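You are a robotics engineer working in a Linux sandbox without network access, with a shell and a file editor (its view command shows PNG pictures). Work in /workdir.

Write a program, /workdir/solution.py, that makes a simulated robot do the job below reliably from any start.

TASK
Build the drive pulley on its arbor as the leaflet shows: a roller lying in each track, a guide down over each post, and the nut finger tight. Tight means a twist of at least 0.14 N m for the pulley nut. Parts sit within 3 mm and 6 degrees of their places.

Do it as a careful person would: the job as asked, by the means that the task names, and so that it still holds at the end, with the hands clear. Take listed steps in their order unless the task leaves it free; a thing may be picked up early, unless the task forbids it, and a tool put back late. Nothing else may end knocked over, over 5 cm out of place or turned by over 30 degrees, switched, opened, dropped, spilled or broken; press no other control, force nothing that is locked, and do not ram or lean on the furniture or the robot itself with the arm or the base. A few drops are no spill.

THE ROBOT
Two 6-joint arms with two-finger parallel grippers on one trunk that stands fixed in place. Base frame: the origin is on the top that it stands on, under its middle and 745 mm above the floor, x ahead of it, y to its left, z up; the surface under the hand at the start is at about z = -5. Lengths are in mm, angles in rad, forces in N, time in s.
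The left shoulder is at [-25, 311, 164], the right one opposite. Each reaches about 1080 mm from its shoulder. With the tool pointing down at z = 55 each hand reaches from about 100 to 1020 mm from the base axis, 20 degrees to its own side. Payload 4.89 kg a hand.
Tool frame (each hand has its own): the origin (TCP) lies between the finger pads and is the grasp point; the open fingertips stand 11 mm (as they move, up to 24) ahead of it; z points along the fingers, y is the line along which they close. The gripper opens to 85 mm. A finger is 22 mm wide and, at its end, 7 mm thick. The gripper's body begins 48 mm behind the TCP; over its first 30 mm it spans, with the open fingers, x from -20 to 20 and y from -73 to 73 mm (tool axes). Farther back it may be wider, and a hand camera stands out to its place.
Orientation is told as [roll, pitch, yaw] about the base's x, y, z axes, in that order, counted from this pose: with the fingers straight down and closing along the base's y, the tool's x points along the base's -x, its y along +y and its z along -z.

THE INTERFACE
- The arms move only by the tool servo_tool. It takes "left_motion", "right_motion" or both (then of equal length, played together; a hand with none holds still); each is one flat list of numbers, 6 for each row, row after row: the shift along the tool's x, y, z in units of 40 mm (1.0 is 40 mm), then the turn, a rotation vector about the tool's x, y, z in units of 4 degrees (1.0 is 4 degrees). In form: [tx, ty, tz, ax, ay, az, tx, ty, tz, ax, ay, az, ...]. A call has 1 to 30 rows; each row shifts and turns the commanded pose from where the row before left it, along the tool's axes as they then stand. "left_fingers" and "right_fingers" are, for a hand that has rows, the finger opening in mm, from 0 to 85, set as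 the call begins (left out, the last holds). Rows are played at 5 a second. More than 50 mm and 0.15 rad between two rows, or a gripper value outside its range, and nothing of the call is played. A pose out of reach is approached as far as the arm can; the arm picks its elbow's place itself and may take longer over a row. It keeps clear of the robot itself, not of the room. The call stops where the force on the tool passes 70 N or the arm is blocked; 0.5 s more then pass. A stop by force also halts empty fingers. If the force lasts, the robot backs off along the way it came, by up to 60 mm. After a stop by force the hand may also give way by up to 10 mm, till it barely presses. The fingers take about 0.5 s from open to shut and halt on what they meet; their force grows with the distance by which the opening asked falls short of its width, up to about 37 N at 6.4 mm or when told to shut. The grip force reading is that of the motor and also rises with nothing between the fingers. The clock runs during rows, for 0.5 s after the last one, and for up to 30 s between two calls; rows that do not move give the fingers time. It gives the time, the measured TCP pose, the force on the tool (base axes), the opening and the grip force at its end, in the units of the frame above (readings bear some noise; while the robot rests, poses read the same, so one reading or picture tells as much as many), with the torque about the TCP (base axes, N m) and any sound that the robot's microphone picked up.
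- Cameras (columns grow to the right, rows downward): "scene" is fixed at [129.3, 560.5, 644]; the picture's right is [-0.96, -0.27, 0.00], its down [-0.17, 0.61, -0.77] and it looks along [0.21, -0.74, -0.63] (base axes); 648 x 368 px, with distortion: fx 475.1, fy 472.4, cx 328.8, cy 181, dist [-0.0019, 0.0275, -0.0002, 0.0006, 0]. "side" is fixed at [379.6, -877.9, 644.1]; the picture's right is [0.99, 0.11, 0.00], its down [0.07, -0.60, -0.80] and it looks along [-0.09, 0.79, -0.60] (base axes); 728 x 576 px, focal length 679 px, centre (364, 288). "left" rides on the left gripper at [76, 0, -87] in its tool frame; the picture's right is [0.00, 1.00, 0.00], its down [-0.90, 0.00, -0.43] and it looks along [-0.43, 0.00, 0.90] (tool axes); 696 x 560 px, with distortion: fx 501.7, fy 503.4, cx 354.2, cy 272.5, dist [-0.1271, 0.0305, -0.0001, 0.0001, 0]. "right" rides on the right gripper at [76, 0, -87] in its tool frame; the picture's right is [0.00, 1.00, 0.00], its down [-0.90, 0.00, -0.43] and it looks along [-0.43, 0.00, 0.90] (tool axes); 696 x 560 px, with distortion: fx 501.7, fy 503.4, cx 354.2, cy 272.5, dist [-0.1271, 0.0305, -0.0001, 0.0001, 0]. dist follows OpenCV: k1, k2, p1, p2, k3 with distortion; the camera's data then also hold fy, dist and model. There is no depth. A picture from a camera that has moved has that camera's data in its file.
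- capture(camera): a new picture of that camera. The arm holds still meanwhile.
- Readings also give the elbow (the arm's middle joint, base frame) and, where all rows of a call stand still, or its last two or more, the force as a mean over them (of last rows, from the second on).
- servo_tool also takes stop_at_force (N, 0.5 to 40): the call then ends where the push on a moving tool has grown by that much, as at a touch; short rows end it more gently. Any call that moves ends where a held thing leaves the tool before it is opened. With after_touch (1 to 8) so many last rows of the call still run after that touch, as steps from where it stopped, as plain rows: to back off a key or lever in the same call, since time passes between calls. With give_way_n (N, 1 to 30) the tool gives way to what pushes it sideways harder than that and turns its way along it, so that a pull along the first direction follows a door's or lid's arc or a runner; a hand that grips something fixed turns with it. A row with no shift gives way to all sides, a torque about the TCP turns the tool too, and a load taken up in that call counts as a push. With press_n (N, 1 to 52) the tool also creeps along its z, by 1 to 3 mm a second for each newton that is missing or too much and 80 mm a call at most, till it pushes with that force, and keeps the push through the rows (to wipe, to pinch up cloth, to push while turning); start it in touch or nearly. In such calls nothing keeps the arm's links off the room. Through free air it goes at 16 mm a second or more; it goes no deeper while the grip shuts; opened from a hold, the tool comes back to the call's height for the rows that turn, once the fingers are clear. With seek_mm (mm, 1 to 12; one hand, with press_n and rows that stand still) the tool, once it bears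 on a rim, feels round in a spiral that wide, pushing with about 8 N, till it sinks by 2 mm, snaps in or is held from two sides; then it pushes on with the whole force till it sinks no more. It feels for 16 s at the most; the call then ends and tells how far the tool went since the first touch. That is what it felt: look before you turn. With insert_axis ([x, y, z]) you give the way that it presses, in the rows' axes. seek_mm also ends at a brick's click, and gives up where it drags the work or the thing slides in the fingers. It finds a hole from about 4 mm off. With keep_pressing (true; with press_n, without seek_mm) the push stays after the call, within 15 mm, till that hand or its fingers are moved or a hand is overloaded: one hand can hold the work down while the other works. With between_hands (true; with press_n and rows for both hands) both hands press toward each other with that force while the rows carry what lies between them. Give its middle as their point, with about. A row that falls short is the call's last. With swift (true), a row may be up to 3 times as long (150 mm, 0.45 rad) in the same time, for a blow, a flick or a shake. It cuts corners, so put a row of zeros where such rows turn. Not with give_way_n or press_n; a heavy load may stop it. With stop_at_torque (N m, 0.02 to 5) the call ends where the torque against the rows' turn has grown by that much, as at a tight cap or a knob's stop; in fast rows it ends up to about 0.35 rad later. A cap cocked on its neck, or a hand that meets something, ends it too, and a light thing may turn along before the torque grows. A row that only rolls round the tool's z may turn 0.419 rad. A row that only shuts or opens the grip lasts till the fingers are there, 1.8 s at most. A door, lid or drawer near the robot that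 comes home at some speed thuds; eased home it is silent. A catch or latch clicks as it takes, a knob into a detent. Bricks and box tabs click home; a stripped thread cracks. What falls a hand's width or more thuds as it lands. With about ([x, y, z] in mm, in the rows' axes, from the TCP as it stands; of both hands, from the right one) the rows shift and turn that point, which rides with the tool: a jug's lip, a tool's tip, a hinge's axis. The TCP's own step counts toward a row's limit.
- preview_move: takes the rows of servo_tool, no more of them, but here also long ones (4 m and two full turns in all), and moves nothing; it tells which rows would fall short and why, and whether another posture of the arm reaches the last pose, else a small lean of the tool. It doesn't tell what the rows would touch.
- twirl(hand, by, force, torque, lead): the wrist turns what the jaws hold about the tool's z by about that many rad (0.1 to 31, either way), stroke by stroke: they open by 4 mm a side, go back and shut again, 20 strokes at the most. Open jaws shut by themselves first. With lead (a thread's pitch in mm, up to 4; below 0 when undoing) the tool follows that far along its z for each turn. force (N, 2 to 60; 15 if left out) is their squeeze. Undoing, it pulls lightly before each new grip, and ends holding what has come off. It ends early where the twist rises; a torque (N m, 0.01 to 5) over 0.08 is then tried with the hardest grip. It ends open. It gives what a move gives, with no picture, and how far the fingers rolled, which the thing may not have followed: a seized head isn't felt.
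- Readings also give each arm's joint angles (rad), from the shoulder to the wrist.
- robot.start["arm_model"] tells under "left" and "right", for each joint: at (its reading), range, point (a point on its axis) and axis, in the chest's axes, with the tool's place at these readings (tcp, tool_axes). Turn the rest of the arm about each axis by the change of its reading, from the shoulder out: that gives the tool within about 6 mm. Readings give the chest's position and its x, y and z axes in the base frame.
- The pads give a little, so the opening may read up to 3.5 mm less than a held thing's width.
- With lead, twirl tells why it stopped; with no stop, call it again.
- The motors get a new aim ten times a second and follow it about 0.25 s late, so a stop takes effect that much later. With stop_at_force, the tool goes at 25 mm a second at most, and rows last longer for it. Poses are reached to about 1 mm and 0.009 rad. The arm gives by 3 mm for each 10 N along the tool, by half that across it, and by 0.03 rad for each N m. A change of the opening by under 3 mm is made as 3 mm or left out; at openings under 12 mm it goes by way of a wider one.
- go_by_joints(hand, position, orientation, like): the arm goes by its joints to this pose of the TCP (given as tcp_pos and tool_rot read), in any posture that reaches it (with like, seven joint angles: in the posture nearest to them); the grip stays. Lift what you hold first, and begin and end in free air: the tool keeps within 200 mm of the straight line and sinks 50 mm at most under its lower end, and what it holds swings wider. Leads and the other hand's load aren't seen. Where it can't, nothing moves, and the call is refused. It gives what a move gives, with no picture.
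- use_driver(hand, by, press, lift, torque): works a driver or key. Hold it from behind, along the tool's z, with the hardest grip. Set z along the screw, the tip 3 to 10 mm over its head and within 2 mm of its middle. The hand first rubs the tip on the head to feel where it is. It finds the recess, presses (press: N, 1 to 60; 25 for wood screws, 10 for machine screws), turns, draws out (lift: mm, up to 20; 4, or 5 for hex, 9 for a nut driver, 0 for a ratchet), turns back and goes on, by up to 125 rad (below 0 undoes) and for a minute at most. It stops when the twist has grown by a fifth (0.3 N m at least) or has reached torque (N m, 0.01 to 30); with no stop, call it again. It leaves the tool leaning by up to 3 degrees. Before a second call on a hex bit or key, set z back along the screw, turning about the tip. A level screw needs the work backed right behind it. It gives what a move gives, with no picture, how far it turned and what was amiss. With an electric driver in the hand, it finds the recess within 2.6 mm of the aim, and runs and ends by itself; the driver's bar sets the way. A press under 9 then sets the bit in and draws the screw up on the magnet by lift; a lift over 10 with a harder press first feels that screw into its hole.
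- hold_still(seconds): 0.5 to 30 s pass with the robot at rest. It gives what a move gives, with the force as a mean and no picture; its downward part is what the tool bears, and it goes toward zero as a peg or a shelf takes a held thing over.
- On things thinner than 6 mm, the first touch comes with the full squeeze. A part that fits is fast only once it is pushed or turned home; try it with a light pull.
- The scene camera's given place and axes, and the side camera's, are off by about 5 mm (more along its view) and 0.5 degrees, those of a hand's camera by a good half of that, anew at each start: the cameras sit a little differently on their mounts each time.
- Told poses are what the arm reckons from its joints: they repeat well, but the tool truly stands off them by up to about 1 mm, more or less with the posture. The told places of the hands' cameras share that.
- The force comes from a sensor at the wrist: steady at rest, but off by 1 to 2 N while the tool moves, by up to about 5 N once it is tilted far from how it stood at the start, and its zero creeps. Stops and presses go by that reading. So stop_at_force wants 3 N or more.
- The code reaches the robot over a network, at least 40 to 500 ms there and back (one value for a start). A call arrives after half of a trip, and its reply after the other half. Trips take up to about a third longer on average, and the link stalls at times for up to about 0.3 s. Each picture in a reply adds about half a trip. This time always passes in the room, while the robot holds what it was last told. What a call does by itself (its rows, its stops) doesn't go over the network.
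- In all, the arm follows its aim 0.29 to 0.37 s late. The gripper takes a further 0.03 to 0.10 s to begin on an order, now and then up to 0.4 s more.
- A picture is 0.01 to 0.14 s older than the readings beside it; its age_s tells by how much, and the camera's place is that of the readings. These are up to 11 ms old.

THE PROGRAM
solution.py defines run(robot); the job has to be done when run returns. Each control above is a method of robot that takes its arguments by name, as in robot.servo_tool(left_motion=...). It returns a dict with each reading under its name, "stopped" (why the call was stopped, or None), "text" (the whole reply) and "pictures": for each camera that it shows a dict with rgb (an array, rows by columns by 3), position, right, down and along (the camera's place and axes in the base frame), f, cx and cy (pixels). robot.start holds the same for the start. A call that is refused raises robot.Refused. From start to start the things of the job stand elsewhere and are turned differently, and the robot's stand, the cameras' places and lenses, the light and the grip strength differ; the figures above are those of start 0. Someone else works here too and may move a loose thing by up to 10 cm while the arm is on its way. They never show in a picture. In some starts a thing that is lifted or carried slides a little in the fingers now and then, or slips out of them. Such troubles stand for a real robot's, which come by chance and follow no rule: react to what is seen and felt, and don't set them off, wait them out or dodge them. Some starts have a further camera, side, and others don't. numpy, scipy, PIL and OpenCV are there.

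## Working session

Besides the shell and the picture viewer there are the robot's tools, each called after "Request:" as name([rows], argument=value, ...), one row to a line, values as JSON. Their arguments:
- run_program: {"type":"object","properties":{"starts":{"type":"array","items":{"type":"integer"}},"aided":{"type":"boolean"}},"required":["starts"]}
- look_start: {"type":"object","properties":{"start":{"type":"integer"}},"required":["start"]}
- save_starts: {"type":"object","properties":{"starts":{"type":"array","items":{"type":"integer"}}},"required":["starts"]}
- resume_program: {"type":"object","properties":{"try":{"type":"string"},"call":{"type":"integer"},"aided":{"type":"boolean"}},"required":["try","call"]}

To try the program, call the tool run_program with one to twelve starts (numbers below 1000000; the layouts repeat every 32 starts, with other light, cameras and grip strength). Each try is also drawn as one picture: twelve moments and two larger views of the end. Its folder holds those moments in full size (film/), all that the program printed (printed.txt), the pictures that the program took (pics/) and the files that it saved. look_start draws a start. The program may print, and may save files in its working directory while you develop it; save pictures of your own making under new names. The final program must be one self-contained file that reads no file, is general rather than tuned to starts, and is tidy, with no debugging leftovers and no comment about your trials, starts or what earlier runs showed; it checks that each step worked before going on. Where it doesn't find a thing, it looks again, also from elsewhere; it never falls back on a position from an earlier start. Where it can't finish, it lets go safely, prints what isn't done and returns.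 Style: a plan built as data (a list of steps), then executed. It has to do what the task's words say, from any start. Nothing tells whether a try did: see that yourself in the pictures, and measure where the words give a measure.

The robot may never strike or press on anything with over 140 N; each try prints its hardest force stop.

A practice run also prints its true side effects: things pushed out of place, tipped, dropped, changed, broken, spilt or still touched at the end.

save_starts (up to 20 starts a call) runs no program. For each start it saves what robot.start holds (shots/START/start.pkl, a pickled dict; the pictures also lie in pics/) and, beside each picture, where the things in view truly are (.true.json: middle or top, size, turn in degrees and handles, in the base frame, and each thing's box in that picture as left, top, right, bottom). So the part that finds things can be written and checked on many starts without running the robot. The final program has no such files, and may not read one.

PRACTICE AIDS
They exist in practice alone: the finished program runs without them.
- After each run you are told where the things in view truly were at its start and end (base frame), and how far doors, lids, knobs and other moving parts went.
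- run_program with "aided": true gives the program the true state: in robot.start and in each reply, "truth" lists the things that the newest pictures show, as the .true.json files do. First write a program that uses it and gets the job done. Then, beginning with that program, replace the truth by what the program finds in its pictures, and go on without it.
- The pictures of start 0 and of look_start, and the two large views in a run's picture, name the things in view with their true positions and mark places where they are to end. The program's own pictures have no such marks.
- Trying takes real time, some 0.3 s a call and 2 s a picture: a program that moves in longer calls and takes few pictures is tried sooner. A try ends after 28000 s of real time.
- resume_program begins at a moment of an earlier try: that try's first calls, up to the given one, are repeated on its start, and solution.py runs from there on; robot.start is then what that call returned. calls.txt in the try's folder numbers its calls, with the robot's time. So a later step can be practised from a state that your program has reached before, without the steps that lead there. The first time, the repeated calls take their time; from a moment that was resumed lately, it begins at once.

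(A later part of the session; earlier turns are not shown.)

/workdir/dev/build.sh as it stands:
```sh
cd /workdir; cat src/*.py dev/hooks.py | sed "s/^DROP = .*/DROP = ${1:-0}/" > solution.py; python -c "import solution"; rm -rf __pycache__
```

```bash
cd /workdir; cat src/70_hands.py
```

```text
# ---------------------------------------------------------------- picking and placing

@dataclass
class Grip:
    """How the fingers take a kind of part, in its own frame."""
    closings: list       # (direction, width) in which it is held to be fitted
    tips: np.ndarray     # where the middle between the fingertips is then
    others: list = field(default_factory=list)    # further closings, good for moving it on the table
    reversible: bool = True
    leans: tuple = (0.0,)    # leaning lets a corner of each finger dip into a gap
    asides: tuple = (0.0,)   # how far off the middle of the pads it may be held
    down: tuple = (0, 0, -1)


def around(count, width, phase=0.0):
    return [(np.r_[way, 0], width) for way in circle(1, count, phase=phase)]


GRIPS = {
    SPACER: Grip(around(24, 38), -2.5 * Z, asides=(0, -6.5, 6.5)),
    BUSH: Grip(around(24, 22), 0 * Z),
    HALF: Grip(around(6, 35, PI / 6), 23.3 * Z, reversible=False, leans=(-0.55, 0.55)),
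    ROLLER: Grip([(Z, 17), (-Z, 17)], 4 * Y - 3.3 * X, around(24, 20), down=(1, 0, 0)),
    PLATE: Grip(around(12, 26.6), 4.2 * Z, reversible=False),
    GUIDE: Grip(around(2, 20, PI / 2), 2 * Z, around(2, 16), reversible=False),
    WASHER: Grip(around(24, 28), -4 * Z, asides=(0, -6.5, 6.5)),
    NUT: Grip(around(6, 19), -2.8 * Z, around(6, 21, PI / 6)),
}
HOVER = 50.0
TOUCH = 5.0


@dataclass
class Grasp:
    arm: Arm
    frame: np.ndarray    # of the tool, in the thing's frame
    width: float
    cost: float
    hold: np.ndarray     # the thing's frame in the tool's, once its symmetry has been made use of
    down: np.ndarray     # the side of the thing, so held, on which it can be set down
    fitting: bool        # whether it can go onto the arbor so
    opening: float = WIDE_OPEN


def pinch(closing, approach, width, tips):
    """The tool's frame with the middle of its fingertips at a point."""
    return pose(tips - approach * fingertip(width), np.array([np.cross(closing, approach), closing, approach]).T)


def backed_off(tool, distance):
    return shifted(tool, -distance * tool[:3, 2])


def tilted_approaches(thing, closing, tilts):
    """Directions across a closing, in the thing's frame, tilted from the steepest."""
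    down = -thing.frame[2, :3]
    if abs(down @ closing) > 0.72:
        return []
    return [turn(closing * tilt) @ unit(down - closing * (down @ closing)) for tilt in tilts]


def slant(thing, direction):
    """The angle between straight down and a direction in the thing's frame."""
    return np.arccos(np.clip(-thing.frame[2, :3] @ direction, -1, 1))


def fitting_grasps(arm, thing):
    """The grasps in which a part can go onto the arbor."""
    grip = GRIPS[thing.kind]
    straight, guises = np.array(grip.down, float), [pose(), pose(axes=turn(PI * X))][:1 + grip.reversible]
    if thing.kind is ROLLER:
        rolls = [spun(heading(way)) for way in tilted_approaches(thing, Z, np.arange(-3, 4) * 0.25)]
        guises = [roll @ guise for roll in rolls for guise in guises]
    for guise, (closing, width), lean, aside in itertools.product(guises, grip.closings, grip.leans, grip.asides):
        tips = grip.tips + (11 * lean + aside) * np.cross(closing, straight)
        tool = pinch(closing, turn(closing * lean) @ straight, width, tips)
        if slant(thing, (guise @ tool)[:3, 2]) < 0.85:
            cost = 4 * slant(thing, guise[:3, :3] @ straight) + 0.6 * abs(aside)
            yield Grasp(arm, guise @ tool, width, cost, inverse(tool), straight, True)


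def shifting_grasps(arm, thing):
    """The grasps in which a part can be set down on a free spot, turned nearer to the way it is fitted."""
    grip = GRIPS[thing.kind]
    for closing, width in grip.closings + grip.others if thing.kind.topples else []:
        for approach in tilted_approaches(thing, closing, (-0.95, -0.8, -0.65, -0.4, -0.2, 0, 0.2, 0.4, 0.65, 0.8, 0.95)):
            if thing.kind is ROLLER:
                sides = [(unit(approach * [1, 1, 0]), 0)] if abs(approach[2]) < 0.95 else []
            else:
                sides = [(-Z, 0), (Z, 0)][:1 + grip.reversible]
            if thing.kind is GUIDE:
                sides += [(side, 12) for side, _ in around(4, 0)]
            across = np.cross(closing, approach)
            flat_sided = thing.kind is GUIDE or max(abs(closing[2]), abs(across[2])) > 0.9
            asides = (0, -6.5, 6.5, -11.5, 11.5)[:5 if flat_sided else 3]
            for down, still_to_do in sides + [(unit(np.cross(closing, np.cross(closing, thing.frame[2, :3]))), 24)]:
                last_tilt = np.arccos(np.clip(down @ approach, -1, 1))
                if last_tilt > 1.0 or abs(down @ closing) > 0.1:
                    continue
                cost = (10 + still_to_do + 3 * slant(thing, approach) ** 2 + 3 * last_tilt ** 2
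                        + 10 * abs(thing.frame[2, :3] @ closing))
                for depth, aside in itertools.product((4.5, 1.5, -1.0), asides):
                    tool = pinch(closing, approach, width, depth * approach + aside * across)
                    yield Grasp(arm, tool, width, cost + 0.2 * (4.5 - depth) ** 2 + 0.6 * abs(aside), inverse(tool),
                                down, False)


def standing_on(kind, down, place):
    """A frame in which a thing stands at a place with a direction of its own pointing down."""
    axes = Rotation.align_vectors([-Z], [down])[0].as_matrix()
    return pose(place - Z * (kind.hull @ axes[2]).min(), axes)


class Hands(Bench):
    """Takes parts up and sets them down."""

    def grasps(self, thing, goals):
        """Yields the grasps for which there is room, here and in one of the thing's goals, the best first."""
        grasps = [grasp for arm in self.calibrated for sort in (fitting_grasps, shifting_grasps)
                  for grasp in sort(arm, thing)]
        tried = [tool for tool in self.tried if length(carry_points(tool, 22 * Z) - thing.place) < thing.kind.radius]
        for grasp in grasps:
            arm, tool = grasp.arm, thing.frame @ grasp.frame
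            grasp.cost += 0.25 * abs(arm.posture(tool)[5] - arm.posture(arm.tool)[5]) + 1.0 * (arm is not self.active)
            grasp.cost += sum(2.0 for other in tried if np.linalg.norm((other - tool)[:3, :3]) < 0.6)
        grasps.sort(key=lambda grasp: grasp.cost)
        ready = []
        for grasp in grasps:
            while ready and ready[0].cost < grasp.cost:
                yield ready.pop(0)
            if (not grasp.fitting or not goals or self.leads_to(grasp, goals)) and self.size_up(grasp, thing):
                ready = sorted(ready + [grasp], key=lambda grasp: grasp.cost)
        yield from ready

    def leads_to(self, grasp, goals):
        """Tells whether a goal is within reach; adds to the cost if the camera would not be over the pulley there."""
        tools = np.array(goals[::1 + len(goals) // 12]) @ inverse(grasp.hold)
        rooms = [self.robot_room(grasp.arm, tools @ spun(slack), grasp.width + 10) for slack in (-0.12, 0.12)]
        grasp.cost += 1.5 * (len(goals) == 1 and self.off_axis(carry_points(tools[0], CAMERA_PLACE)) > 80)
        return np.minimum(*rooms).max() > 5

    def size_up(self, grasp, thing):
        """Tells whether there is room for a grasp; chooses its opening, and adds to its cost where it is tight."""
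        arm, tool = grasp.arm, self.grasp_pose(grasp, thing)
        if self.gap_to_things(arm, tool[None], grasp.width, ignore=[thing]) < 0.1:
            return False
        way = np.array([backed_off(tool, back) for back in (0, 3, 7, 12, 20, 32, HOVER)])
        room = self.robot_room(arm, way[[0, -1]], grasp.width + 14).min()
        last = standing_on(thing.kind, grasp.down, Z * self.table) @ grasp.frame
        fall = 0.0 if grasp.fitting else max(0.0, 0.7 - self.gap_to_things(arm, last[None], grasp.width, self.things)[0])
        if room < 0 or fall > 4:
            return False
        lifted = np.array([shifted(step, Z * max(0.0, 3 - self.gap_to_things(arm, way[:1], grasp.width, self.things)[0]))
                           for step in way])
        choices = []
        for spare in (14, 9, 5):
            if self.gap_to_things(arm, way, grasp.width + spare, ignore=[thing]).min() > 0.2:
                gap = self.gap_to_things(arm, lifted, grasp.width + spare, ignore=[thing]).min()
                choices.append((min(gap, 2.8, spare / 2 - 1) + 0.02 * spare, spare))
        if not choices:
            return False
        ease, spare = max(choices)
        sight = np.linspace(thing.place, carry_points(way[-1], CAMERA_PLACE), 30)[2:]
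        hidden = any(other.distance(sight).min() < 8 for other in self.neighbours(thing))
        grasp.opening = grasp.width + spare
        grasp.cost += 1.5 * (3.1 - ease + fall) + 0.1 * max(0.0, 15 - room) + 2 * hidden
        return bool(self.stands_for(arm, way[[0, -1]], grasp.opening))

    def grasp_pose(self, grasp, thing):
        """The tool's pose for a grasp; for a ring that is off its rail, that from which it feels its way."""
        tool = thing.frame @ grasp.frame
        return backed_off(tool, 0.5 - GRIPS[thing.kind].tips[2]) if self.off_its_rail(thing) else tool

    def off_its_rail(self, thing):
        return thing.kind in RINGS and (abs(thing.foot - self.table - RAIL_TOP) > 5 or abs(thing.frame[2, 2]) < 0.99)

    def settled(self, thing):
        """The thing, stood square if it nearly is."""
        up = thing.frame[2, :3]
        squares = [X, Y, Z, -X, -Y, -Z] + ([unit(up * [1, 1, 0])] if thing.kind.folds == 0 else [])
        square = max(squares, key=lambda way: way @ up)
        if square @ up > np.cos(0.1):
            thing.frame = thing.frame @ pose(axes=turn(np.cross(square, up)))
        return thing

    def note_rail(self, ring):
        board = self.one(RING_BOARD)
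        if board and board.distance(ring.place) < 15 and all(rail.distance(ring.place) > 8 for rail in self.loose(RAIL)):
            self.things.append(Thing(RAIL, pose([*ring.place[:2], self.table], board.frame[:3, :3])))

    def examine(self, thing, views):
        """Measures a thing in several pictures. Tells whether they bear it out."""
        others = self.neighbours(thing)
        found = locate(thing, views, others, self.table)
        if found.score > FAIR_MATCH:
            thing.frame = fit(self.settled(found), views, UPRIGHT, 1, others).frame
        return found.score > FAIR_MATCH

    def reach_for(self, thing, views, goals):
        """Hovers over a thing and measures it from there. Gives the grasp, or None if there is none."""
        if thing.kind in self.astray:
            aside = self.look_at(thing.place, 0.8 * NEAR, unlike=[views[0].eye])
            views = views + [aside] if aside else views
            if not self.examine(thing, views):
                return None
        if thing.kind in RINGS and not self.off_its_rail(thing):
            self.note_rail(thing)
        for _ in range(3):
            self.settled(thing)
            for grasp in itertools.islice(self.grasps(thing, goals), 40):
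                tool = self.grasp_pose(grasp, thing)
                if self.travel(grasp.arm, backed_off(tool, HOVER), [tool], grasp.opening):
                    break
            else:
                return None
            self.tried.append(tool)
            views = views + [self.snap(grasp.arm)]
            if not self.examine(thing, views):
                return None
            if self.size_up(grasp, thing) and self.accepts(grasp.arm, [self.grasp_pose(grasp, thing)]):
                return grasp
        return None

    def take(self, thing, grasp):
        arm, tool = grasp.arm, self.grasp_pose(grasp, thing)
        above = backed_off(tool, 30)
        self.move(arm, line(arm.tool, above, 12) + [above], grasp.opening)
        if self.off_its_rail(thing):
            tool = self.feel_for_depth(arm, tool, grasp.width)
        elif self.advance(arm, tool, tool[:3, 2]) > 1.5:
            self.withdraw(arm)
            raise Setback(f"the fingers met something on their way to the {thing.kind.name}")
        self.set_fingers(arm, grasp.width - 7)
        if not -4.5 < arm.opening - grasp.width < 1.5:
            self.let_go(arm, grasp.opening)
            raise Setback(f"the fingers missed the {thing.kind.name}")
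        self.things.remove(thing)
        arm.load = Thing(thing.kind, pose(local_points(arm.tool, thing.place) * [1, 0, 1], grasp.hold[:3, :3]))
        arm.grasp, grasp.width = grasp, arm.opening
        self.play(arm, line(arm.tool, shifted(arm.tool, 30 * Z), 10))
        self.check_hold(arm)

    def feel_for_depth(self, arm, tool, width):
        """Sets the fingertips on what lies below the grasp, and lifts them so that they just clear it when shut."""
        if self.advance(arm, backed_off(tool, -6.5), tool[:3, 2]) > 7:
            self.withdraw(arm)
            raise Setback("the fingers met something too early")
        tool = backed_off(arm.tool, fingertip(width) - fingertip(arm.opening) + 0.3)
        self.move(arm, [backed_off(tool, 3), tool, tool])
        return tool

    def advance(self, arm, goal, way=-Z, force=TOUCH, slow=7.0):
        """Goes to a pose along a line, slowly at the end, unless something is felt. Gives the distance left."""
        distance = way @ (goal - arm.tool)[:3, 3]
        marks = [*np.arange(distance - 2.5, slow + 1, -5), *np.arange(2.3, min(slow, distance - 1), 1.3)[::-1]]
        self.play(arm, [shifted(goal, -mark * way) for mark in marks + [0, 0]], stop_at_force=force)
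        return way @ (goal - arm.tool)[:3, 3]

    def withdraw(self, arm, distance=HOVER, way=None):
        way = -arm.aim[:3, 2] if way is None else way
        self.move(arm, [shifted(arm.aim, back * way) for back in [3, *np.arange(10, distance - 3, 14), distance, distance]])

    def let_go(self, arm, opening, distance=HOVER, way=None):
        arm.load = None
        self.set_fingers(arm, opening)
        self.withdraw(arm, distance, way)

    def check_hold(self, arm):
        if not arm.holds:
            raise Setback(f"the {arm.load.kind.name} slipped out of the fingers")

    def lose(self, thing):
        self.astray[thing.kind] = np.r_[thing.place[:2], self.table]

    def free_hands(self):
        """Sets down what is held, or notes that it fell."""
        for arm in self.arms:
            if arm.holds:
                self.set_down(arm)
            elif arm.load:
                self.lose(arm.held)
                self.let_go(arm, arm.opening, 60, Z)

    def measure_hold(self, arm):
        """Measures how the load sits in the fingers. Gives the picture."""
        self.check_hold(arm)
        view = self.snap(arm)
        closing = arm.tool[:3, 1]
        freedoms = np.diag([3, 0.5, 0.02, 0.001, 0.001, 0.1]) @ np.kron(np.eye(2), [np.cross(closing, Z), closing, Z])
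        held = fit(arm.held, [view], freedoms, 2)
        arm.load.frame = inverse(arm.tool) @ held.frame
        return view

    def free_spots(self, kind, near):
        spots = np.array([self.beside_arbor(x, y) for x, y, _ in grid(range(-120, 150, 30), range(-330, 331, 30), [0])])
        room = np.min([thing.distance(spots + 5 * Z) for thing in self.things] + [length(spots) - 150]
                      + [length((spots - arm.base)[:, :2]) - 200 for arm in self.arms]
                      + [self.off_axis(spots) - 80], axis=0) - kind.radius
        return [spots[k] for k in np.argsort(0.05 * length(spots - near) - np.minimum(room, 70))[:12] if room[k] > 15]

    @staticmethod
    def is_bare(spot, view, load):
        """Whether a picture shows nothing but the mat round a spot."""
        pixels = view.project(spot + grid(range(-24, 25, 3), range(-24, 25, 3), [0]))
        shown = view.at(view.open & ~view.silhouette([load]), pixels)
        return np.sum(view.at(view.colours["mat"], pixels[shown]) < 0.15) < 12

    def set_down(self, arm):
        """Sets the load down on a free spot of the table."""
        kind, down, opening = arm.load.kind, arm.grasp.down, arm.grasp.width + 12
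        for spot in self.free_spots(kind, arm.held.place):
            rests = [nudged(standing_on(kind, down, spot), np.r_[0, 0, 0, Z * k * PI / 8]) for k in range(16)]
            rest = self.carry(arm, rests, HOVER, opening)
            if rest is not None and self.is_bare(spot, self.measure_hold(arm), arm.held):
                tool = rest @ inverse(arm.load.frame)
                self.move(arm, line(arm.tool, shifted(tool, 24 * Z), 15))
                self.advance(arm, shifted(tool, -3.5 * Z), force=4.0, slow=9)
                self.things.append(Thing(kind, arm.held.frame, 1.0))
                self.let_go(arm, opening)
                return
        raise Setback(f"there is no free spot for the {kind.name}")

    def carry(self, arm, frames, height, opening, ignore=()):
        """Brings the load to a height above the handiest of some frames, and gives that, or None."""
        tools = np.array(frames) @ inverse(arm.load.frame)
        raised = pose(Z * height) @ tools
        room = np.minimum(self.robot_room(arm, tools, opening), self.robot_room(arm, raised, opening))
        gaps = np.min([self.gap_to_things(arm, pose(10 * Z) @ tools @ pose(-back * Z), opening, ignore)
                       for back in np.linspace(0, HOVER, 4)], axis=0)
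        spins = arm.posture(tools)[:, 5]
        cost = 0.3 * abs(spins - arm.posture(arm.tool)[5]) + 0.4 * abs(spins) - 0.05 * np.clip(room, 0, 30)
        for k in np.argsort(cost):
            if room[k] > 0 and gaps[k] > 6 and self.travel(arm, raised[k], [tools[k], backed_off(tools[k], HOVER)]):
                return frames[k]
        return None
```

```bash
cd /workdir; cat src/60_bench.py src/50_rig.py; cat dev/hooks.py; cat dev/sm.sh dev/at.sh
```

```text
# ---------------------------------------------------------------- keeping track of the table

FAR, NEAR = 470.0, 250.0
LARGE_PARTS, SMALL_PARTS = (HALF, PLATE), (SPACER, BUSH, ROLLER, GUIDE, WASHER, NUT)
FIRST_LOOKS = [(320, -60), (300, -280), (300, 200), (520, -150), (520, 150)]                   # in the base frame
OVERVIEW = [(0, 0), (130, -300), (-150, -280), (-200, 0), (-150, 280), (130, 300), (170, 0)]    # in the arbor's frame
CALIBRATION = [(-1.5, 0.0, 235), (-0.5, -0.3, 235), (0.0, 0.44, 420), (0.5, 0.75, 235), (1.5, 0.0, 235)]
WALL_BEHIND_ARBOR = 500.0
CROWDING = 100.0


class Bench(Rig):
    """Finds out, and keeps track of, what lies where."""

    def __init__(self, robot):
        super().__init__(robot)
        self.astray = {}    # the kinds of which a part has got away, and over which spot
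        self.tried = []     # the tool's poses in all grasps so far

    def one(self, kind):
        """The surest thing of a kind; the one on the arbor, if there is one."""
        return max((thing for thing in self.things if thing.kind is kind), default=None,
                   key=lambda thing: (bool(thing.seat), thing.score))

    def loose(self, *kinds):
        return [thing for thing in self.things if thing.kind in kinds and not thing.seat]

    def neighbours(self, thing):
        return [other for other in self.things if other is not thing and other.kind is not LEAFLET
                and length(other.place - thing.place) < other.kind.radius + thing.kind.radius + 40]

    def beside_arbor(self, x, y):
        return carry_points(self.one(ARBOR).frame, np.array([x, y, 0.0]))

    def off_axis(self, places):
        return length((places - self.one(ARBOR).place)[..., :2])

    def find_arbor(self):
        views = [self.snap(arm) for arm in self.arms]
        if max(view.colours["mat"][view.open].mean() for view in views) < 0.03:
            raise Setback("neither hand is over the work table", np.inf)
        for arm in self.arms:
            self.move(arm, line(arm.tool, shifted(arm.tool, Z * max(3, 400 - arm.tool[2, 3]))))
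        for x, y in FIRST_LOOKS:
            view = self.look_at(np.array([x, y, self.table]), FAR)
            for arbor in recognise([ARBOR], view, self.table, []) if view else []:
                around = view.project(carry_points(arbor.frame, np.c_[circle(95), np.zeros(48)]))
                if arbor.score > 0.5 and view.at(view.colours["mat"], around).mean() > 0.35:
                    arbor.frame = arbor.frame @ spun(PI * (arbor.frame[0, 0] < 0))
                    self.things.append(arbor)
                    return
        raise Setback("the arbor was not found")

    def find_surroundings(self):
        arbor, views = self.one(ARBOR), []
        self.wall = arbor.frame[:3, 0], arbor.frame[:3, 0] @ arbor.place + WALL_BEHIND_ARBOR
        for y in (-170, 170, 0, -330, 330):
            views += filter(None, [self.look_at(self.beside_arbor(200, y), FAR)])
            leaflet = find_leaflet(views, arbor) if len(views) > 1 else None
            if leaflet:
                self.things.append(leaflet)
                self.unseen_up_to = 50.0
                return
        raise Setback("the leaflet's stand was not found, so the hands cannot keep clear of it")

    def calibrate(self):
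        """Measures the arbor and the mounts of the hand cameras together, from several sides."""
        arbor = self.one(ARBOR)
        for arm in (self.other(self.active), self.active):
            facing = heading(arbor.place - arm.base)
            views = [self.look_at(arbor.place + 25 * Z, distance, [arm], turn(Z * (facing + yaw)) @ FINGERS_DOWN
                                  @ turn(Y * tilt)) for yaw, tilt, distance in CALIBRATION]
            views = list(filter(None, views))
            if len(views) < 4:
                continue
            measured = arbor
            for reach in (7, 3, 1):
                measured = fit(measured, views, UPRIGHT, reach, arm=arm)
            if np.median([match(measured, view, []) for view in views]) < 0.4:
                continue
            if not self.calibrated:
                arbor.frame, self.table = measured.frame, measured.place[2]
            self.calibrated[arm] = measured.place - arbor.place
        if not self.calibrated:
            raise Setback("the hand cameras could not be calibrated on the arbor")

    def survey(self):
        views = [self.look_at(self.beside_arbor(x, y), FAR) for x, y in OVERVIEW]
        views, standing = list(filter(None, views)), list(self.things)
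        boards = [board for view in views for board in recognise((RING_BOARD, ROLLER_BOARD), view, self.table, standing)]
        for board in sorted(boards, key=lambda board: -board.score):
            if board.score > 0.5 and not self.one(board.kind):
                self.things.append(board)
        for view in views:
            self.study(view)
        self.unseen_up_to = 0.0

    def study(self, view):
        """Brings what is known of the loose parts up to date with a picture. Gives those that it shows."""
        shown = []
        for kinds in (LARGE_PARTS, SMALL_PARTS):
            known = self.loose(*kinds)
            hiders = [thing for thing in self.things if thing not in self.loose(*kinds, *SMALL_PARTS, RAIL)]
            seen = recognise(kinds, view, self.table, hiders) + self.strays(kinds, view, hiders)
            for old in known:
                rivals = [new for new in seen if new.overlaps(old)]
                if self.in_plain_sight(old, view) or any(new.score > old.score for new in rivals):
                    self.things.remove(old)
                else:
                    seen = [new for new in seen if new not in rivals]
            self.things += seen
            shown += seen
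        return shown

    def strays(self, kinds, view, hiders):
        """The parts that got away and lie on the pulley."""
        half, plate, found = self.one(HALF), self.one(PLATE), []
        for kind in set(self.astray).intersection(kinds, SMALL_PARTS) if half and half.seat else []:
            level = plate.place[2] + PLATE_THICKNESS if plate and plate.seat else half.place[2] + WEDGE_TOP
            fitted = [thing for thing in hiders if thing.kind is kind]
            found += recognise([kind], view, level, hiders, view.silhouette([half]) & ~view.silhouette(fitted))
        return found

    def in_plain_sight(self, thing, view):
        if length(thing.place - view.eye) > 1.3 * NEAR:
            return False
        hull = carry_points(thing.frame, thing.kind.hull)
        free = view.open & (view.relief(self.neighbours(thing)) < thing.top + 3)
        return view.at(free, view.project(hull)).mean() > 0.75

    def round_arbor(self, *kinds):
        """Yields the loose things of these kinds that lie on the pulley or close by it."""
        return self.seek(kinds, [(self.beside_arbor(0, 0), 1.1 * NEAR)] * 3, CROWDING)

    def anywhere(self, kind):
        """Yields the loose things of a kind, looking for them ever farther afield."""
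        places = sorted(grid(np.arange(-340, 341, 170), np.arange(-600, 601, 200), [0]), key=length)
        looks = [(self.beside_arbor(x, y), FAR) for x, y in OVERVIEW]
        if kind in self.astray:
            yield from self.round_arbor(kind)
            looks.insert(0, (self.astray[kind], 1.2 * NEAR))
        yield from self.seek([kind], looks + [(self.beside_arbor(x, y), 1.2 * NEAR) for x, y, _ in places])

    def seek(self, kinds, looks, radius=np.inf):
        """Yields loose things of these kinds within a radius of the arbor, the surest first, each with a close
        picture of it. Whenever it knows of no more, it takes the next of the looks."""
        eyes, examined = [], []
        while True:
            fresh = [thing for thing in self.loose(*kinds) if self.off_axis(thing.place) < radius
                     and sum(length(thing.place - place) < 12 for place in examined) < 2]
            if fresh:
                target = max(fresh, key=lambda thing: thing.score)
                examined.append(target.place)
                view = self.look_at(target.place, NEAR, unlike=eyes[-1:], spot=min(target.kind.radius + 4, 40))
            elif looks:
                view = self.look_at(*looks.pop(0), unlike=eyes[-2:])
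            else:
                return
            if view:
                eyes.append(view.eye)
                for thing in self.study(view):
                    if fresh and thing.kind in kinds and length(thing.place - target.place) < 25:
                        yield thing, view


# ---------------------------------------------------------------- moving about

BODY_MARGIN, ARM_MARGIN, ROOM_MARGIN, TRAVEL_MARGIN = 6.0, 18.0, 12.0, 14.0
DETOURS = sorted(itertools.product((-1, 0, 35, 75, 130, 200, 290), (0, -80, 80, -170, 170)),    # upwards, outwards
                 key=lambda detour: detour[0] + 0.6 * abs(detour[1]))
PARKINGS = [(swing, reach, 430.0, 0.0, 0.0, 0.0) for swing, reach in
            ((-1.2, 380), (-0.8, 380), (-1.7, 380), (-0.4, 380), (-2.3, 380), (0.0, 360), (-2.8, 380), (0.35, 340),
             (0.7, 340))]


def line(start, end, step=40.0, swing=0.13):
    """Poses along a straight line, without the first."""
    rotation = turn_of(start[:3, :3].T @ end[:3, :3])
    shift = end[:3, 3] - start[:3, 3]
    count = max(1, int(np.ceil(max(length(shift) / step, length(rotation) / swing))))
    return [pose(start[:3, 3] + shift * k / count, start[:3, :3] @ turn(rotation * k / count))
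            for k in range(1, count + 1)]


def rows_through(start, tools):
    rows = []
    for before, after in zip([start, *tools], tools):
        step = inverse(before) @ after
        rows += [*step[:3, 3] / 40, *np.degrees(turn_of(step[:3, :3])) / 4]
    return [float(value) for value in rows]


def spaced(tools, step, swing):
    """Thins a dense path out to rows that are no longer than given, and shorter at its ends."""
    shifts = length(np.diff(tools[:, :3, 3], axis=0))
    turns = np.linalg.norm(np.diff(tools[:, :3, :3], axis=0), axis=(1, 2)) / np.sqrt(2)
    progress = np.r_[0, np.cumsum(np.maximum(shifts / step, turns / swing))]
    paces = np.r_[0.5, np.ones(max(0, int(np.ceil(progress[-1] - 1.4)))), 0.6, 0.3]
    marks = np.cumsum(paces)[:-1] * progress[-1] / paces.sum()
    return tools[np.unique(np.r_[np.searchsorted(progress, marks), len(tools) - 1])]


class Rig:
    """The robot, and what it knows of the room."""

    def __init__(self, robot):
        self.robot = robot
        self.arms = [Arm(name, robot.start) for name in ("right", "left")]
        self.active = self.arms[0]
        self.parked = set()
        self.calibrated = {}
        self.things = []
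        self.table = -5.0         # roughly; it is measured on the arbor's base
        self.unseen_up_to = 275.0    # anything may stand this high until the table has been looked over
        self.wall = None          # (outward direction, distance)

    def other(self, arm):
        return self.arms[1 - self.arms.index(arm)]

    def note(self, reply):
        for arm in self.arms:
            arm.read(reply)
        return reply

    # ---- clearances

    def robot_room(self, arm, tools, opening):
        """The room to spare from the mast, the arm's own links, the wall and the leaflet, for each pose."""
        upper, forearm, wrist = arm.link_balls(tools)
        hand = self._hand(arm, tools, opening, coarse=True)
        whole = np.concatenate([upper[:, 6:], forearm, wrist, hand], 1)
        room = np.min([gap_between(whole, MAST), gap_between(np.concatenate([wrist, hand], 1), upper),
                       gap_between(hand, forearm[:, :-1])], axis=0) - BODY_MARGIN
        if self.wall is not None:
            room = np.minimum(room, (self.wall[1] - whole[..., :3] @ self.wall[0] - whole[..., 3])[:, 8:].min(1))
        for thing in self.things:
            if thing.kind is LEAFLET:
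                bulk = whole[:, whole[0, :, 3] > 0]
                room = np.minimum(room, (thing.distance(bulk[..., :3]) - bulk[..., 3]).min(1) - ROOM_MARGIN)
        return np.minimum(room, arm.leeway(tools))

    def room_from_other(self, arm, tools, opening, other_tool):
        whole = np.concatenate([*arm.link_balls(tools), self._hand(arm, tools, opening, coarse=True)], 1)
        return gap_between(whole, self.other(arm).all_balls(other_tool)) - ARM_MARGIN

    def gap_to_things(self, arm, tools, opening, ignore=()):
        """The gap between the hand, with its load, and the things on the table, for each pose."""
        hand = np.concatenate([self._hand(arm, tools, opening), arm.link_balls(tools)[2]], 1)
        gaps = hand[..., 2] - hand[..., 3] - self.table - self.unseen_up_to
        for thing in self.things:
            near = length(hand[..., :3] - thing.place) - hand[..., 3] < thing.kind.radius + 20
            if thing not in ignore and near.any():
                gaps[near] = np.minimum(gaps[near], thing.distance(hand[near][:, :3]) - hand[near][:, 3])
        return gaps.min(1)

    @staticmethod
    def _hand(arm, tools, opening, coarse=False):
        hand = hand_balls(opening)
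        if arm.load:
            hull = arm.load.kind.hull
            hand = np.vstack([hand, balls(carry_points(arm.load.frame, hull[::1 + len(hull) // 90]), 0)])
        if coarse:
            hand = np.vstack([hand[hand[:, 3] > 0], hand[hand[:, 3] == 0][::9]])
        places = np.einsum("nij,mj->nmi", tools[:, :3, :3], hand[:, :3]) + tools[:, None, :3, 3]
        return np.concatenate([places, np.broadcast_to(hand[:, 3:], places.shape[:2] + (1,))], -1)

    # ---- routes

    def paths(self, arm, goal, opening):
        """Yields the paths to a pose that are clear of everything but the other arm, the shortest first."""
        ends = np.array([arm.tool, goal])
        room = min(self.robot_room(arm, ends, opening).min() - 2, 8)
        gap = min(self.gap_to_things(arm, ends, opening).min() - 2, TRAVEL_MARGIN)
        share = np.linspace(0, 1, 600)
        for rise, bulge in DETOURS:
            lifted = ends.copy()
            if rise >= 0:
                lifted[:, 2, 3] = ends[:, 2, 3].max() + rise
            postures = np.linspace(*arm.posture(lifted), len(share))
            postures[:, 1] += bulge * np.sin(PI * share)
            across = arm.tools(postures)
            across[:, 2, 3] = np.linspace(*lifted[:, 2, 3], len(share))
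            path = np.concatenate([np.linspace(ends[0], lifted[0], 200), across, np.linspace(lifted[1], ends[1], 200)])
            samples = spaced(path, 20, 0.12)
            if (arm.leeway(samples).min() >= room and self.robot_room(arm, samples, opening).min() >= room
                    and self.gap_to_things(arm, samples, opening).min() >= gap):
                yield path

    def route(self, arm, paths, opening, other_tool):
        """Poses along the first of the paths that the other arm leaves clear, or None."""
        for path in paths:
            rooms = self.room_from_other(arm, np.array([path[0], *spaced(path, 20, 0.12)]), opening, other_tool)
            if rooms[-1] > 0 and rooms.min() >= min(rooms[0] - 2, rooms[-1] - 2, 8):
                return list(spaced(path, 28 if arm.load else 39, 0.13))
        return None

    def accepts(self, arm, tools):
        """Whether the robot's own check lets the arm pass through these poses."""
        tools = tools[::-(1 + len(tools) // 30)][::-1]
        try:
            reply = self.robot.preview_move(**{arm.name + "_motion": rows_through(arm.aim, tools)})
        except self.robot.Refused:
            return False
        return not any("would fall short" in key for key in reply)

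    def parkings(self, arm):
        stands = arm.tools(np.array(PARKINGS))
        return list(stands[self.robot_room(arm, stands, arm.opening) > 15]) if self.wall else []

    def stands_for(self, arm, tools, opening):
        """The poses in which the other arm may wait while this one takes the given poses."""
        other = self.other(arm)
        stands = self.parkings(other)
        if other in self.parked or not stands:
            stands.insert(0, other.tool)
        return [stand for stand in stands if self.room_from_other(arm, np.array(tools), opening, stand).min() > 0]

    def park(self, arm, stand):
        """Takes an arm to a pose in which it waits. Tells whether there was a way."""
        way = self.route(arm, self.paths(arm, stand, arm.opening), arm.opening, self.other(arm).tool)
        if way is None or not self.accepts(arm, way):
            return False
        self.move(arm, way)
        self.parked.add(arm)
        return True

    def travel(self, arm, goal, then=(), fingers=None, sight=None):
        """Goes to a pose, with room left for the poses that follow. Tells whether there was a way."""
        other = self.other(arm)
        opening = arm.opening if fingers is None else fingers
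        stands = [stand for stand in self.stands_for(arm, [goal, *then], opening)
                  if sight is None or gap_between(sight, other.all_balls(stand)) > 0]
        cramped = fingers is not None and self.gap_to_things(arm, arm.tool[None], fingers)[0] < 2
        paths, in_the_way = self.paths(arm, goal, arm.opening if cramped else opening), False
        for stand, paths in zip(stands, itertools.tee(paths, len(stands))):
            way = self.route(arm, paths, opening, stand)
            if way and (stand is other.tool or self.park(other, stand)):
                if not self.accepts(arm, way + list(then)):
                    return False
                self.active = arm
                self.parked.discard(arm)
                self.move(arm, way + [goal], None if cramped else fingers)
                if cramped:
                    self.set_fingers(arm, fingers)
                return True
            in_the_way = in_the_way or bool(way)
        return (in_the_way and arm not in self.parked and any(self.park(arm, stand) for stand in self.parkings(arm))
                and self.travel(arm, goal, then, fingers, sight))

    # ---- motion

    def play(self, arm, tools, fingers=None, **options):
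        """Plays rows through the given poses. Gives the reason if they were stopped."""
        if fingers is not None:
            options[arm.name + "_fingers"] = float(fingers)
        while len(tools):
            batch, tools = list(tools[:30]), list(tools[30:])
            options[arm.name + "_motion"] = rows_through(arm.aim, batch)
            stopped = self.note(self.robot.servo_tool(**options))["stopped"]
            arm.reckon_aim(arm.tool if stopped else batch[-1])
            if stopped and "left the tool" in stopped and not arm.load:    # bent fingertips only sprang back
                tools = batch[np.argmin([np.linalg.norm(tool - arm.tool) for tool in batch]):] + tools
            elif stopped or length(arm.tool[:3, 3] - batch[-1][:3, 3]) > 9:
                return stopped or "the arm fell short"
        return None

    def move(self, arm, tools, fingers=None):
        stopped = self.play(arm, tools, fingers)
        if stopped:
            raise Setback(stopped)

    def set_fingers(self, arm, opening):
        self.play(arm, [arm.aim] * 3, opening)

    # ---- looking

    def snap(self, arm):
        picture = self.robot.capture(camera=arm.name)["pictures"][arm.name]
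        other = self.other(arm)
        return View(picture, arm, np.vstack([MAST, other.all_balls(other.tool), arm.link_balls(arm.tool)[0]]))

    def look_at(self, target, distance, arms=None, like=None, unlike=(), spot=18.0):
        """Takes a picture of a point from above: with a tool turned as `like`, if possible, and from
        elsewhere than the eyes `unlike`. Gives None if no hand can get a clear sight of it."""
        leans = [0 * Z] + [turn(Z * k * PI / 4) @ X * lean for lean in (0.25, 0.5, 0.75) for k in range(8)]
        axes = np.array([turn(lean) @ turn(Z * k * PI / 6) @ FINGERS_DOWN @ turn(Y * CAMERA_TILT)
                         for lean in leans for k in range(12)])
        eyes = target - distance * axes @ CAMERA_AXIS
        tools = np.array([pose(eye - axis @ CAMERA_PLACE, axis) for eye, axis in zip(eyes, axes)])
        cost = 4 * np.repeat(length(np.array(leans)), 12) + 1.5 * np.arccos(np.clip(-axes[:, 2, 2], -1, 1))
        if like is not None:
            cost = 10 * np.linalg.norm(axes - like, axis=(1, 2))
        for eye in unlike:
            cost += 12 * np.maximum(0, 0.45 - length(unit(eyes - target) - unit(eye - target)))
        choices = []
        for arm in arms or self.calibrated or self.arms:
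            spin = abs(arm.posture(tools)[:, 5] - arm.posture(arm.tool)[5])
            choices += [(cost[k] + 0.2 * spin[k] + 1.2 * (arm is not self.active), k, arm)
                        for k in np.flatnonzero(arm.leeway(tools) > 8)]
        tries = 0
        for _, k, arm in sorted(choices, key=lambda choice: choice[0]):
            tool = tools[k:k + 1]
            sight = np.linspace([*target + 10 * Z, spot], [*eyes[k], 0], 14)
            in_the_way = [thing.distance(sight[2:, :3]) - sight[2:, 3] for thing in self.things
                          if length(thing.place[:2] - target[:2]) > 15 and thing.kind.radius > 50]
            if (self.robot_room(arm, tool, WIDE_OPEN) < 20 or self.gap_to_things(arm, tool, WIDE_OPEN) < TRAVEL_MARGIN
                    or gap_between(sight, np.vstack([MAST, arm.link_balls(tool[0])[0]])) < 0
                    or np.min(in_the_way, initial=0) < -4):
                continue
            if self.travel(arm, tools[k], fingers=WIDE_OPEN, sight=sight):
                return self.snap(arm)
            tries += 1
            if tries == 15:
                break
        return None


# ======== development hooks
import pickle, time, traceback
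np.set_printoptions(suppress=True, precision=2, linewidth=170)
import builtins
LOG = open('log.txt', 'w')
def print(*a):
    builtins.print(*a, file=LOG, flush=True)
    if not str(a[0]).startswith(' '): builtins.print(*a)
DEV = {'n': 0, 'tag': '', 'truth': None, 'm': (0, 0, 0), 'drops': {}}
DROP = 0.0
_init = View.__init__
def _vinit(self, picture, arm, bodies):
    _init(self, picture, arm, bodies)
    DEV['n'] += 1; self.n = DEV['n']
    d = {k: v for k, v in picture.items() if k != 'rgb'}
    pickle.dump(dict(picture=d, arm=arm.name, tool=arm.tool, opening=arm.opening, mount=arm.mount, bodies=bodies, truth=DEV['truth'],
                     png=cv2.imencode('.png', self.rgb)[1], tag=DEV['tag'], load=arm.load and (arm.load.kind.name, arm.load.frame),
                     things=[(t.kind.name, t.frame, bool(t.seat)) for t in DEV['rig'].things], table=DEV['rig'].table), open('v%03d.pkl' % DEV['n'], 'wb'))
    print('  view', DEV['n'], arm.name, DEV['tag'], 'eye', self.eye.round())
View.__init__ = _vinit
class Spy:
    def __init__(s, robot): s.r = robot; s.start = robot.start; s.Refused = robot.Refused; s.calls = 0
    def __getattr__(s, name):
        def call(**kw):
            h = 'left' if 'left_motion' in kw else 'right'; arm = [a for a in DEV['rig'].arms if a.name == h][0]; rows = kw.get(h + '_motion', [])
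            stage = sum(bool(t.seat) for t in DEV['rig'].things)
            if DROP and name == 'servo_tool' and arm.load and DEV['tag'] == 'place' and len(rows) > 36 and len(kw) == 1 and stage not in DEV['drops'] and DEV['drops'].setdefault(stage, np.random.rand() < DROP * (0.5 if arm.load.kind is ROLLER else 1)):
                n = len(rows) // 6; k = np.random.randint(max(1, n - 14), n - 3); m, f = h + '_motion', h + '_fingers'
                s.r.servo_tool(**{m: rows[:6 * k]}); r = s.r.servo_tool(**{m: rows[6 * k:6 * k + 18], f: arm.opening + 8})
                r = s.r.servo_tool(**{m: [0.] * 18, f: arm.opening - 7}); s.calls += 2; r['stopped'] = 'TEST DROP %s at r %.0f' % (arm.load.kind.name, DEV['rig'].off_axis(np.array(r[h + '_tcp_pos'])))
            else: r = getattr(s.r, name)(**kw)
            s.calls += 1
            if name == 'capture': DEV['truth'] = r.get('truth')
            elif name == 'preview_move':
                for k in r:
                    if 'short' in k: print('  #%d preview' % s.calls, k, str(r[k])[:150])
            else:
                h = kw.get('hand') or ('left' if 'left_motion' in kw else 'right')
                known = ('left_', 'right_', 'chest', 'clock', 'text', 'pictures', 'stopped', 'truth', 'left joints', 'right joints')
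                print('  #%d' % s.calls, name, h, len(kw.get(h + '_motion', [])) // 6, {k: v for k, v in kw.items() if 'motion' not in k and k not in ('hand', 'insert_axis')} or '', r[h + '_tcp_pos'], 'F', r[h + '_force'], *(['T', r[h + '_ft_torque']] if DEV.get('T') else []), 'o', r[h + '_opening'], 't', r['clock'],
                      (r['stopped'] or '').replace('the force on the tool changed by as much as was asked','TOUCH').split('; the commanded')[0][:200], {k: v for k, v in r.items() if not k.startswith(known)} or '')
            return r
        return call
_rinit = Rig.__init__
def _riginit(self, robot):
    DEV['rig'] = self; _rinit(self, Spy(robot))
Rig.__init__ = _riginit
def rv(F): return np.degrees(turn_of(F[:3,:3])).round(1)
def wrap(cls, name, after=None, before=None):
    f = getattr(cls, name)
    def g(self, *a, **k):
        old = DEV['tag']; DEV['tag'] = name; t = time.process_time(); b = before(self, *a, **k) if before else None
        try: r = f(self, *a, **k)
        except Setback as e:
            if not hasattr(e, 'told'): e.told = 1; print('! #%d v%d %s: %s' % (self.robot.calls, DEV['n'], name, str(e)[:90]))
            raise
        finally: DEV['tag'] = old
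        print(' >', name, 'cpu %.1f' % (time.process_time() - t), *(after(self, r, b, *a, **k) if after else ()))
        return r
    setattr(cls, name, g)
    for i, s in enumerate(PLAN):
        if s[1] is f: PLAN[i] = (s[0], g, *s[2:])
def tl(ts): return ['%s%s%.2f' % (t.kind.name.split()[-1 if t.kind not in (ROLLER, SPACER) else -2], t.place.round().astype(int), t.score) for t in ts]
wrap(Bench, 'find_arbor'); wrap(Bench, 'find_surroundings')
wrap(Bench, 'calibrate', lambda s, r, b: [s.one(ARBOR).place, {a.name: a.mount * [1, 1, 1, 57, 57, 57] for a in s.calibrated}, list(s.calibrated.values())])
wrap(Bench, 'survey', lambda s, r, b: tl(s.things))
wrap(Bench, 'study', lambda s, r, b, v: tl(r))
wrap(Hands, 'reach_for', lambda s, r, b, t, v, g: [t.kind.name, t.place, 'moved', t.place - b[:3, 3], rv(t.frame @ inverse(b)), 'foot %.1f m %.2f' % (t.foot - s.table, DEV['m'][0]), r and (r.arm.name, round(r.cost, 1), r.opening, r.fitting or r.down)], lambda s, t, v, g: t.frame.copy())
wrap(Hands, 'take'); wrap(Hands, 'set_down')
wrap(Hands, 'measure_hold', lambda s, r, b, a: [a.load.place - b[:3, 3], rv(a.load.frame @ inverse(b))], lambda s, a: a.load.frame.copy())
wrap(Builder, 'measure_stack', lambda s, r, b, *a: ['%s %s %s' % (t.kind.name, t.place - F[:3, 3], rv(t.frame @ inverse(F))[2]) for t, F in b if t.frame is not F and t.kind.radius > 50], lambda s, *a: [(t, t.frame) for t in s.things])
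wrap(Builder, 'sink', lambda s, r, b, arm, goal, *a: [r, 'off goal', arm.tool[:3, 3] - goal[:3, 3]])
wrap(Builder, 'sits', lambda s, r, b, part, v: [part.kind.name, r, 'm %.2f' % DEV['m'][0], 'c %.2f' % DEV['m'][2], 'off', DEV['m'][1] - part.place])
wrap(Builder, 'make_room'); wrap(Builder, 'clear_away')
_evidence = evidence
def evidence(thing, *a):
    r = _evidence(thing, *a); DEV['m'] = r.edges, thing.place, r.standing_out; return r
_locate = locate
def locate(thing, *a):
    r = _locate(thing, *a); DEV['m'] = r.score, r.place; print(' > locate', r.kind.name, r.place, 'up', r.frame[2, :3], '%.2f' % r.score); return r
wrap(Builder, 'place'); wrap(Builder, 'fetch'); wrap(Builder, 'mount', lambda s, r, b, seat: [seat.kind.name, '=' * 30])
_run = run
def run(robot):
    t = time.process_time(); w = time.time()
    try: _run(robot)
    except Exception: print('CRASH', traceback.format_exc()[-700:])
    print('wall %.0f cpu %.0f views %d calls %d' % (time.time() - w, time.process_time() - t, DEV['n'], DEV['rig'].robot.calls))
# one line per mounted part: sinks, checks
for r in "$@"; do echo "== $r"; awk '/> reach_for/{match($0,/foot [^(]*/); p=substr($0,RSTART+5,RLENGTH-6); match($0,/np.float64\([0-9.]*/); printf "[%s c%s]", p, substr($0,RSTART+11,RLENGTH-11)} /> set_down/{printf " SD "} /seek_mm/{printf " W"} /> sink/{s=$0; sub(/\].*/,"",s); n=split(s,a," "); printf " %s%s", ($5~/True/?"":"x"), a[n]} /press_n.: [35]/{printf " P"} /twirl/{printf " T"} /> sits/{match($0,/(True|False) m [-0-9.]*/); printf " %s", substr($0,RSTART,RLENGTH)} /^!/{printf " !"} /> mount/{printf " %s\n", $6} END{print ""}' /workdir/runs/$r/log.txt | sed 's/True m /+/g; s/False m /NO/g; s/ m / /g' | tr '\n' ';'; echo; done
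# log round a call: at.sh RUN from to
awk -v a=$2 -v b=$3 '{if (match($0,/^  #[0-9]+/)) n=substr($0,4,RLENGTH-3)+0} n>=a&&n<=b' /workdir/runs/$1/log.txt | awk '/preview/{if(p++<1)print substr($0,1,20) substr($0,index($0,"(row"),60); next}{p=0;print}' | sed "s/servo_tool //; s/_fingers//; s/stop_at_force/saf/; s/stopped in row//; s/(left hand)//; s/(right hand)//; s/np.float64//g; s/ eye .*//; s/{'stops so far.*//; s/ cpu [0-9.]*//; s/ t [0-9.]* / /" | cut -c1-${4:-170}
```

```bash
cd /workdir; cp solution.py bak/dev_prev.py; cat src/*.py > bak/v5.py; sh dev/build.sh 0; grep -n "^DROP" solution.py; wc solution.py
```

```text
1839:DROP = 0
 1916 12011 99452 solution.py
```

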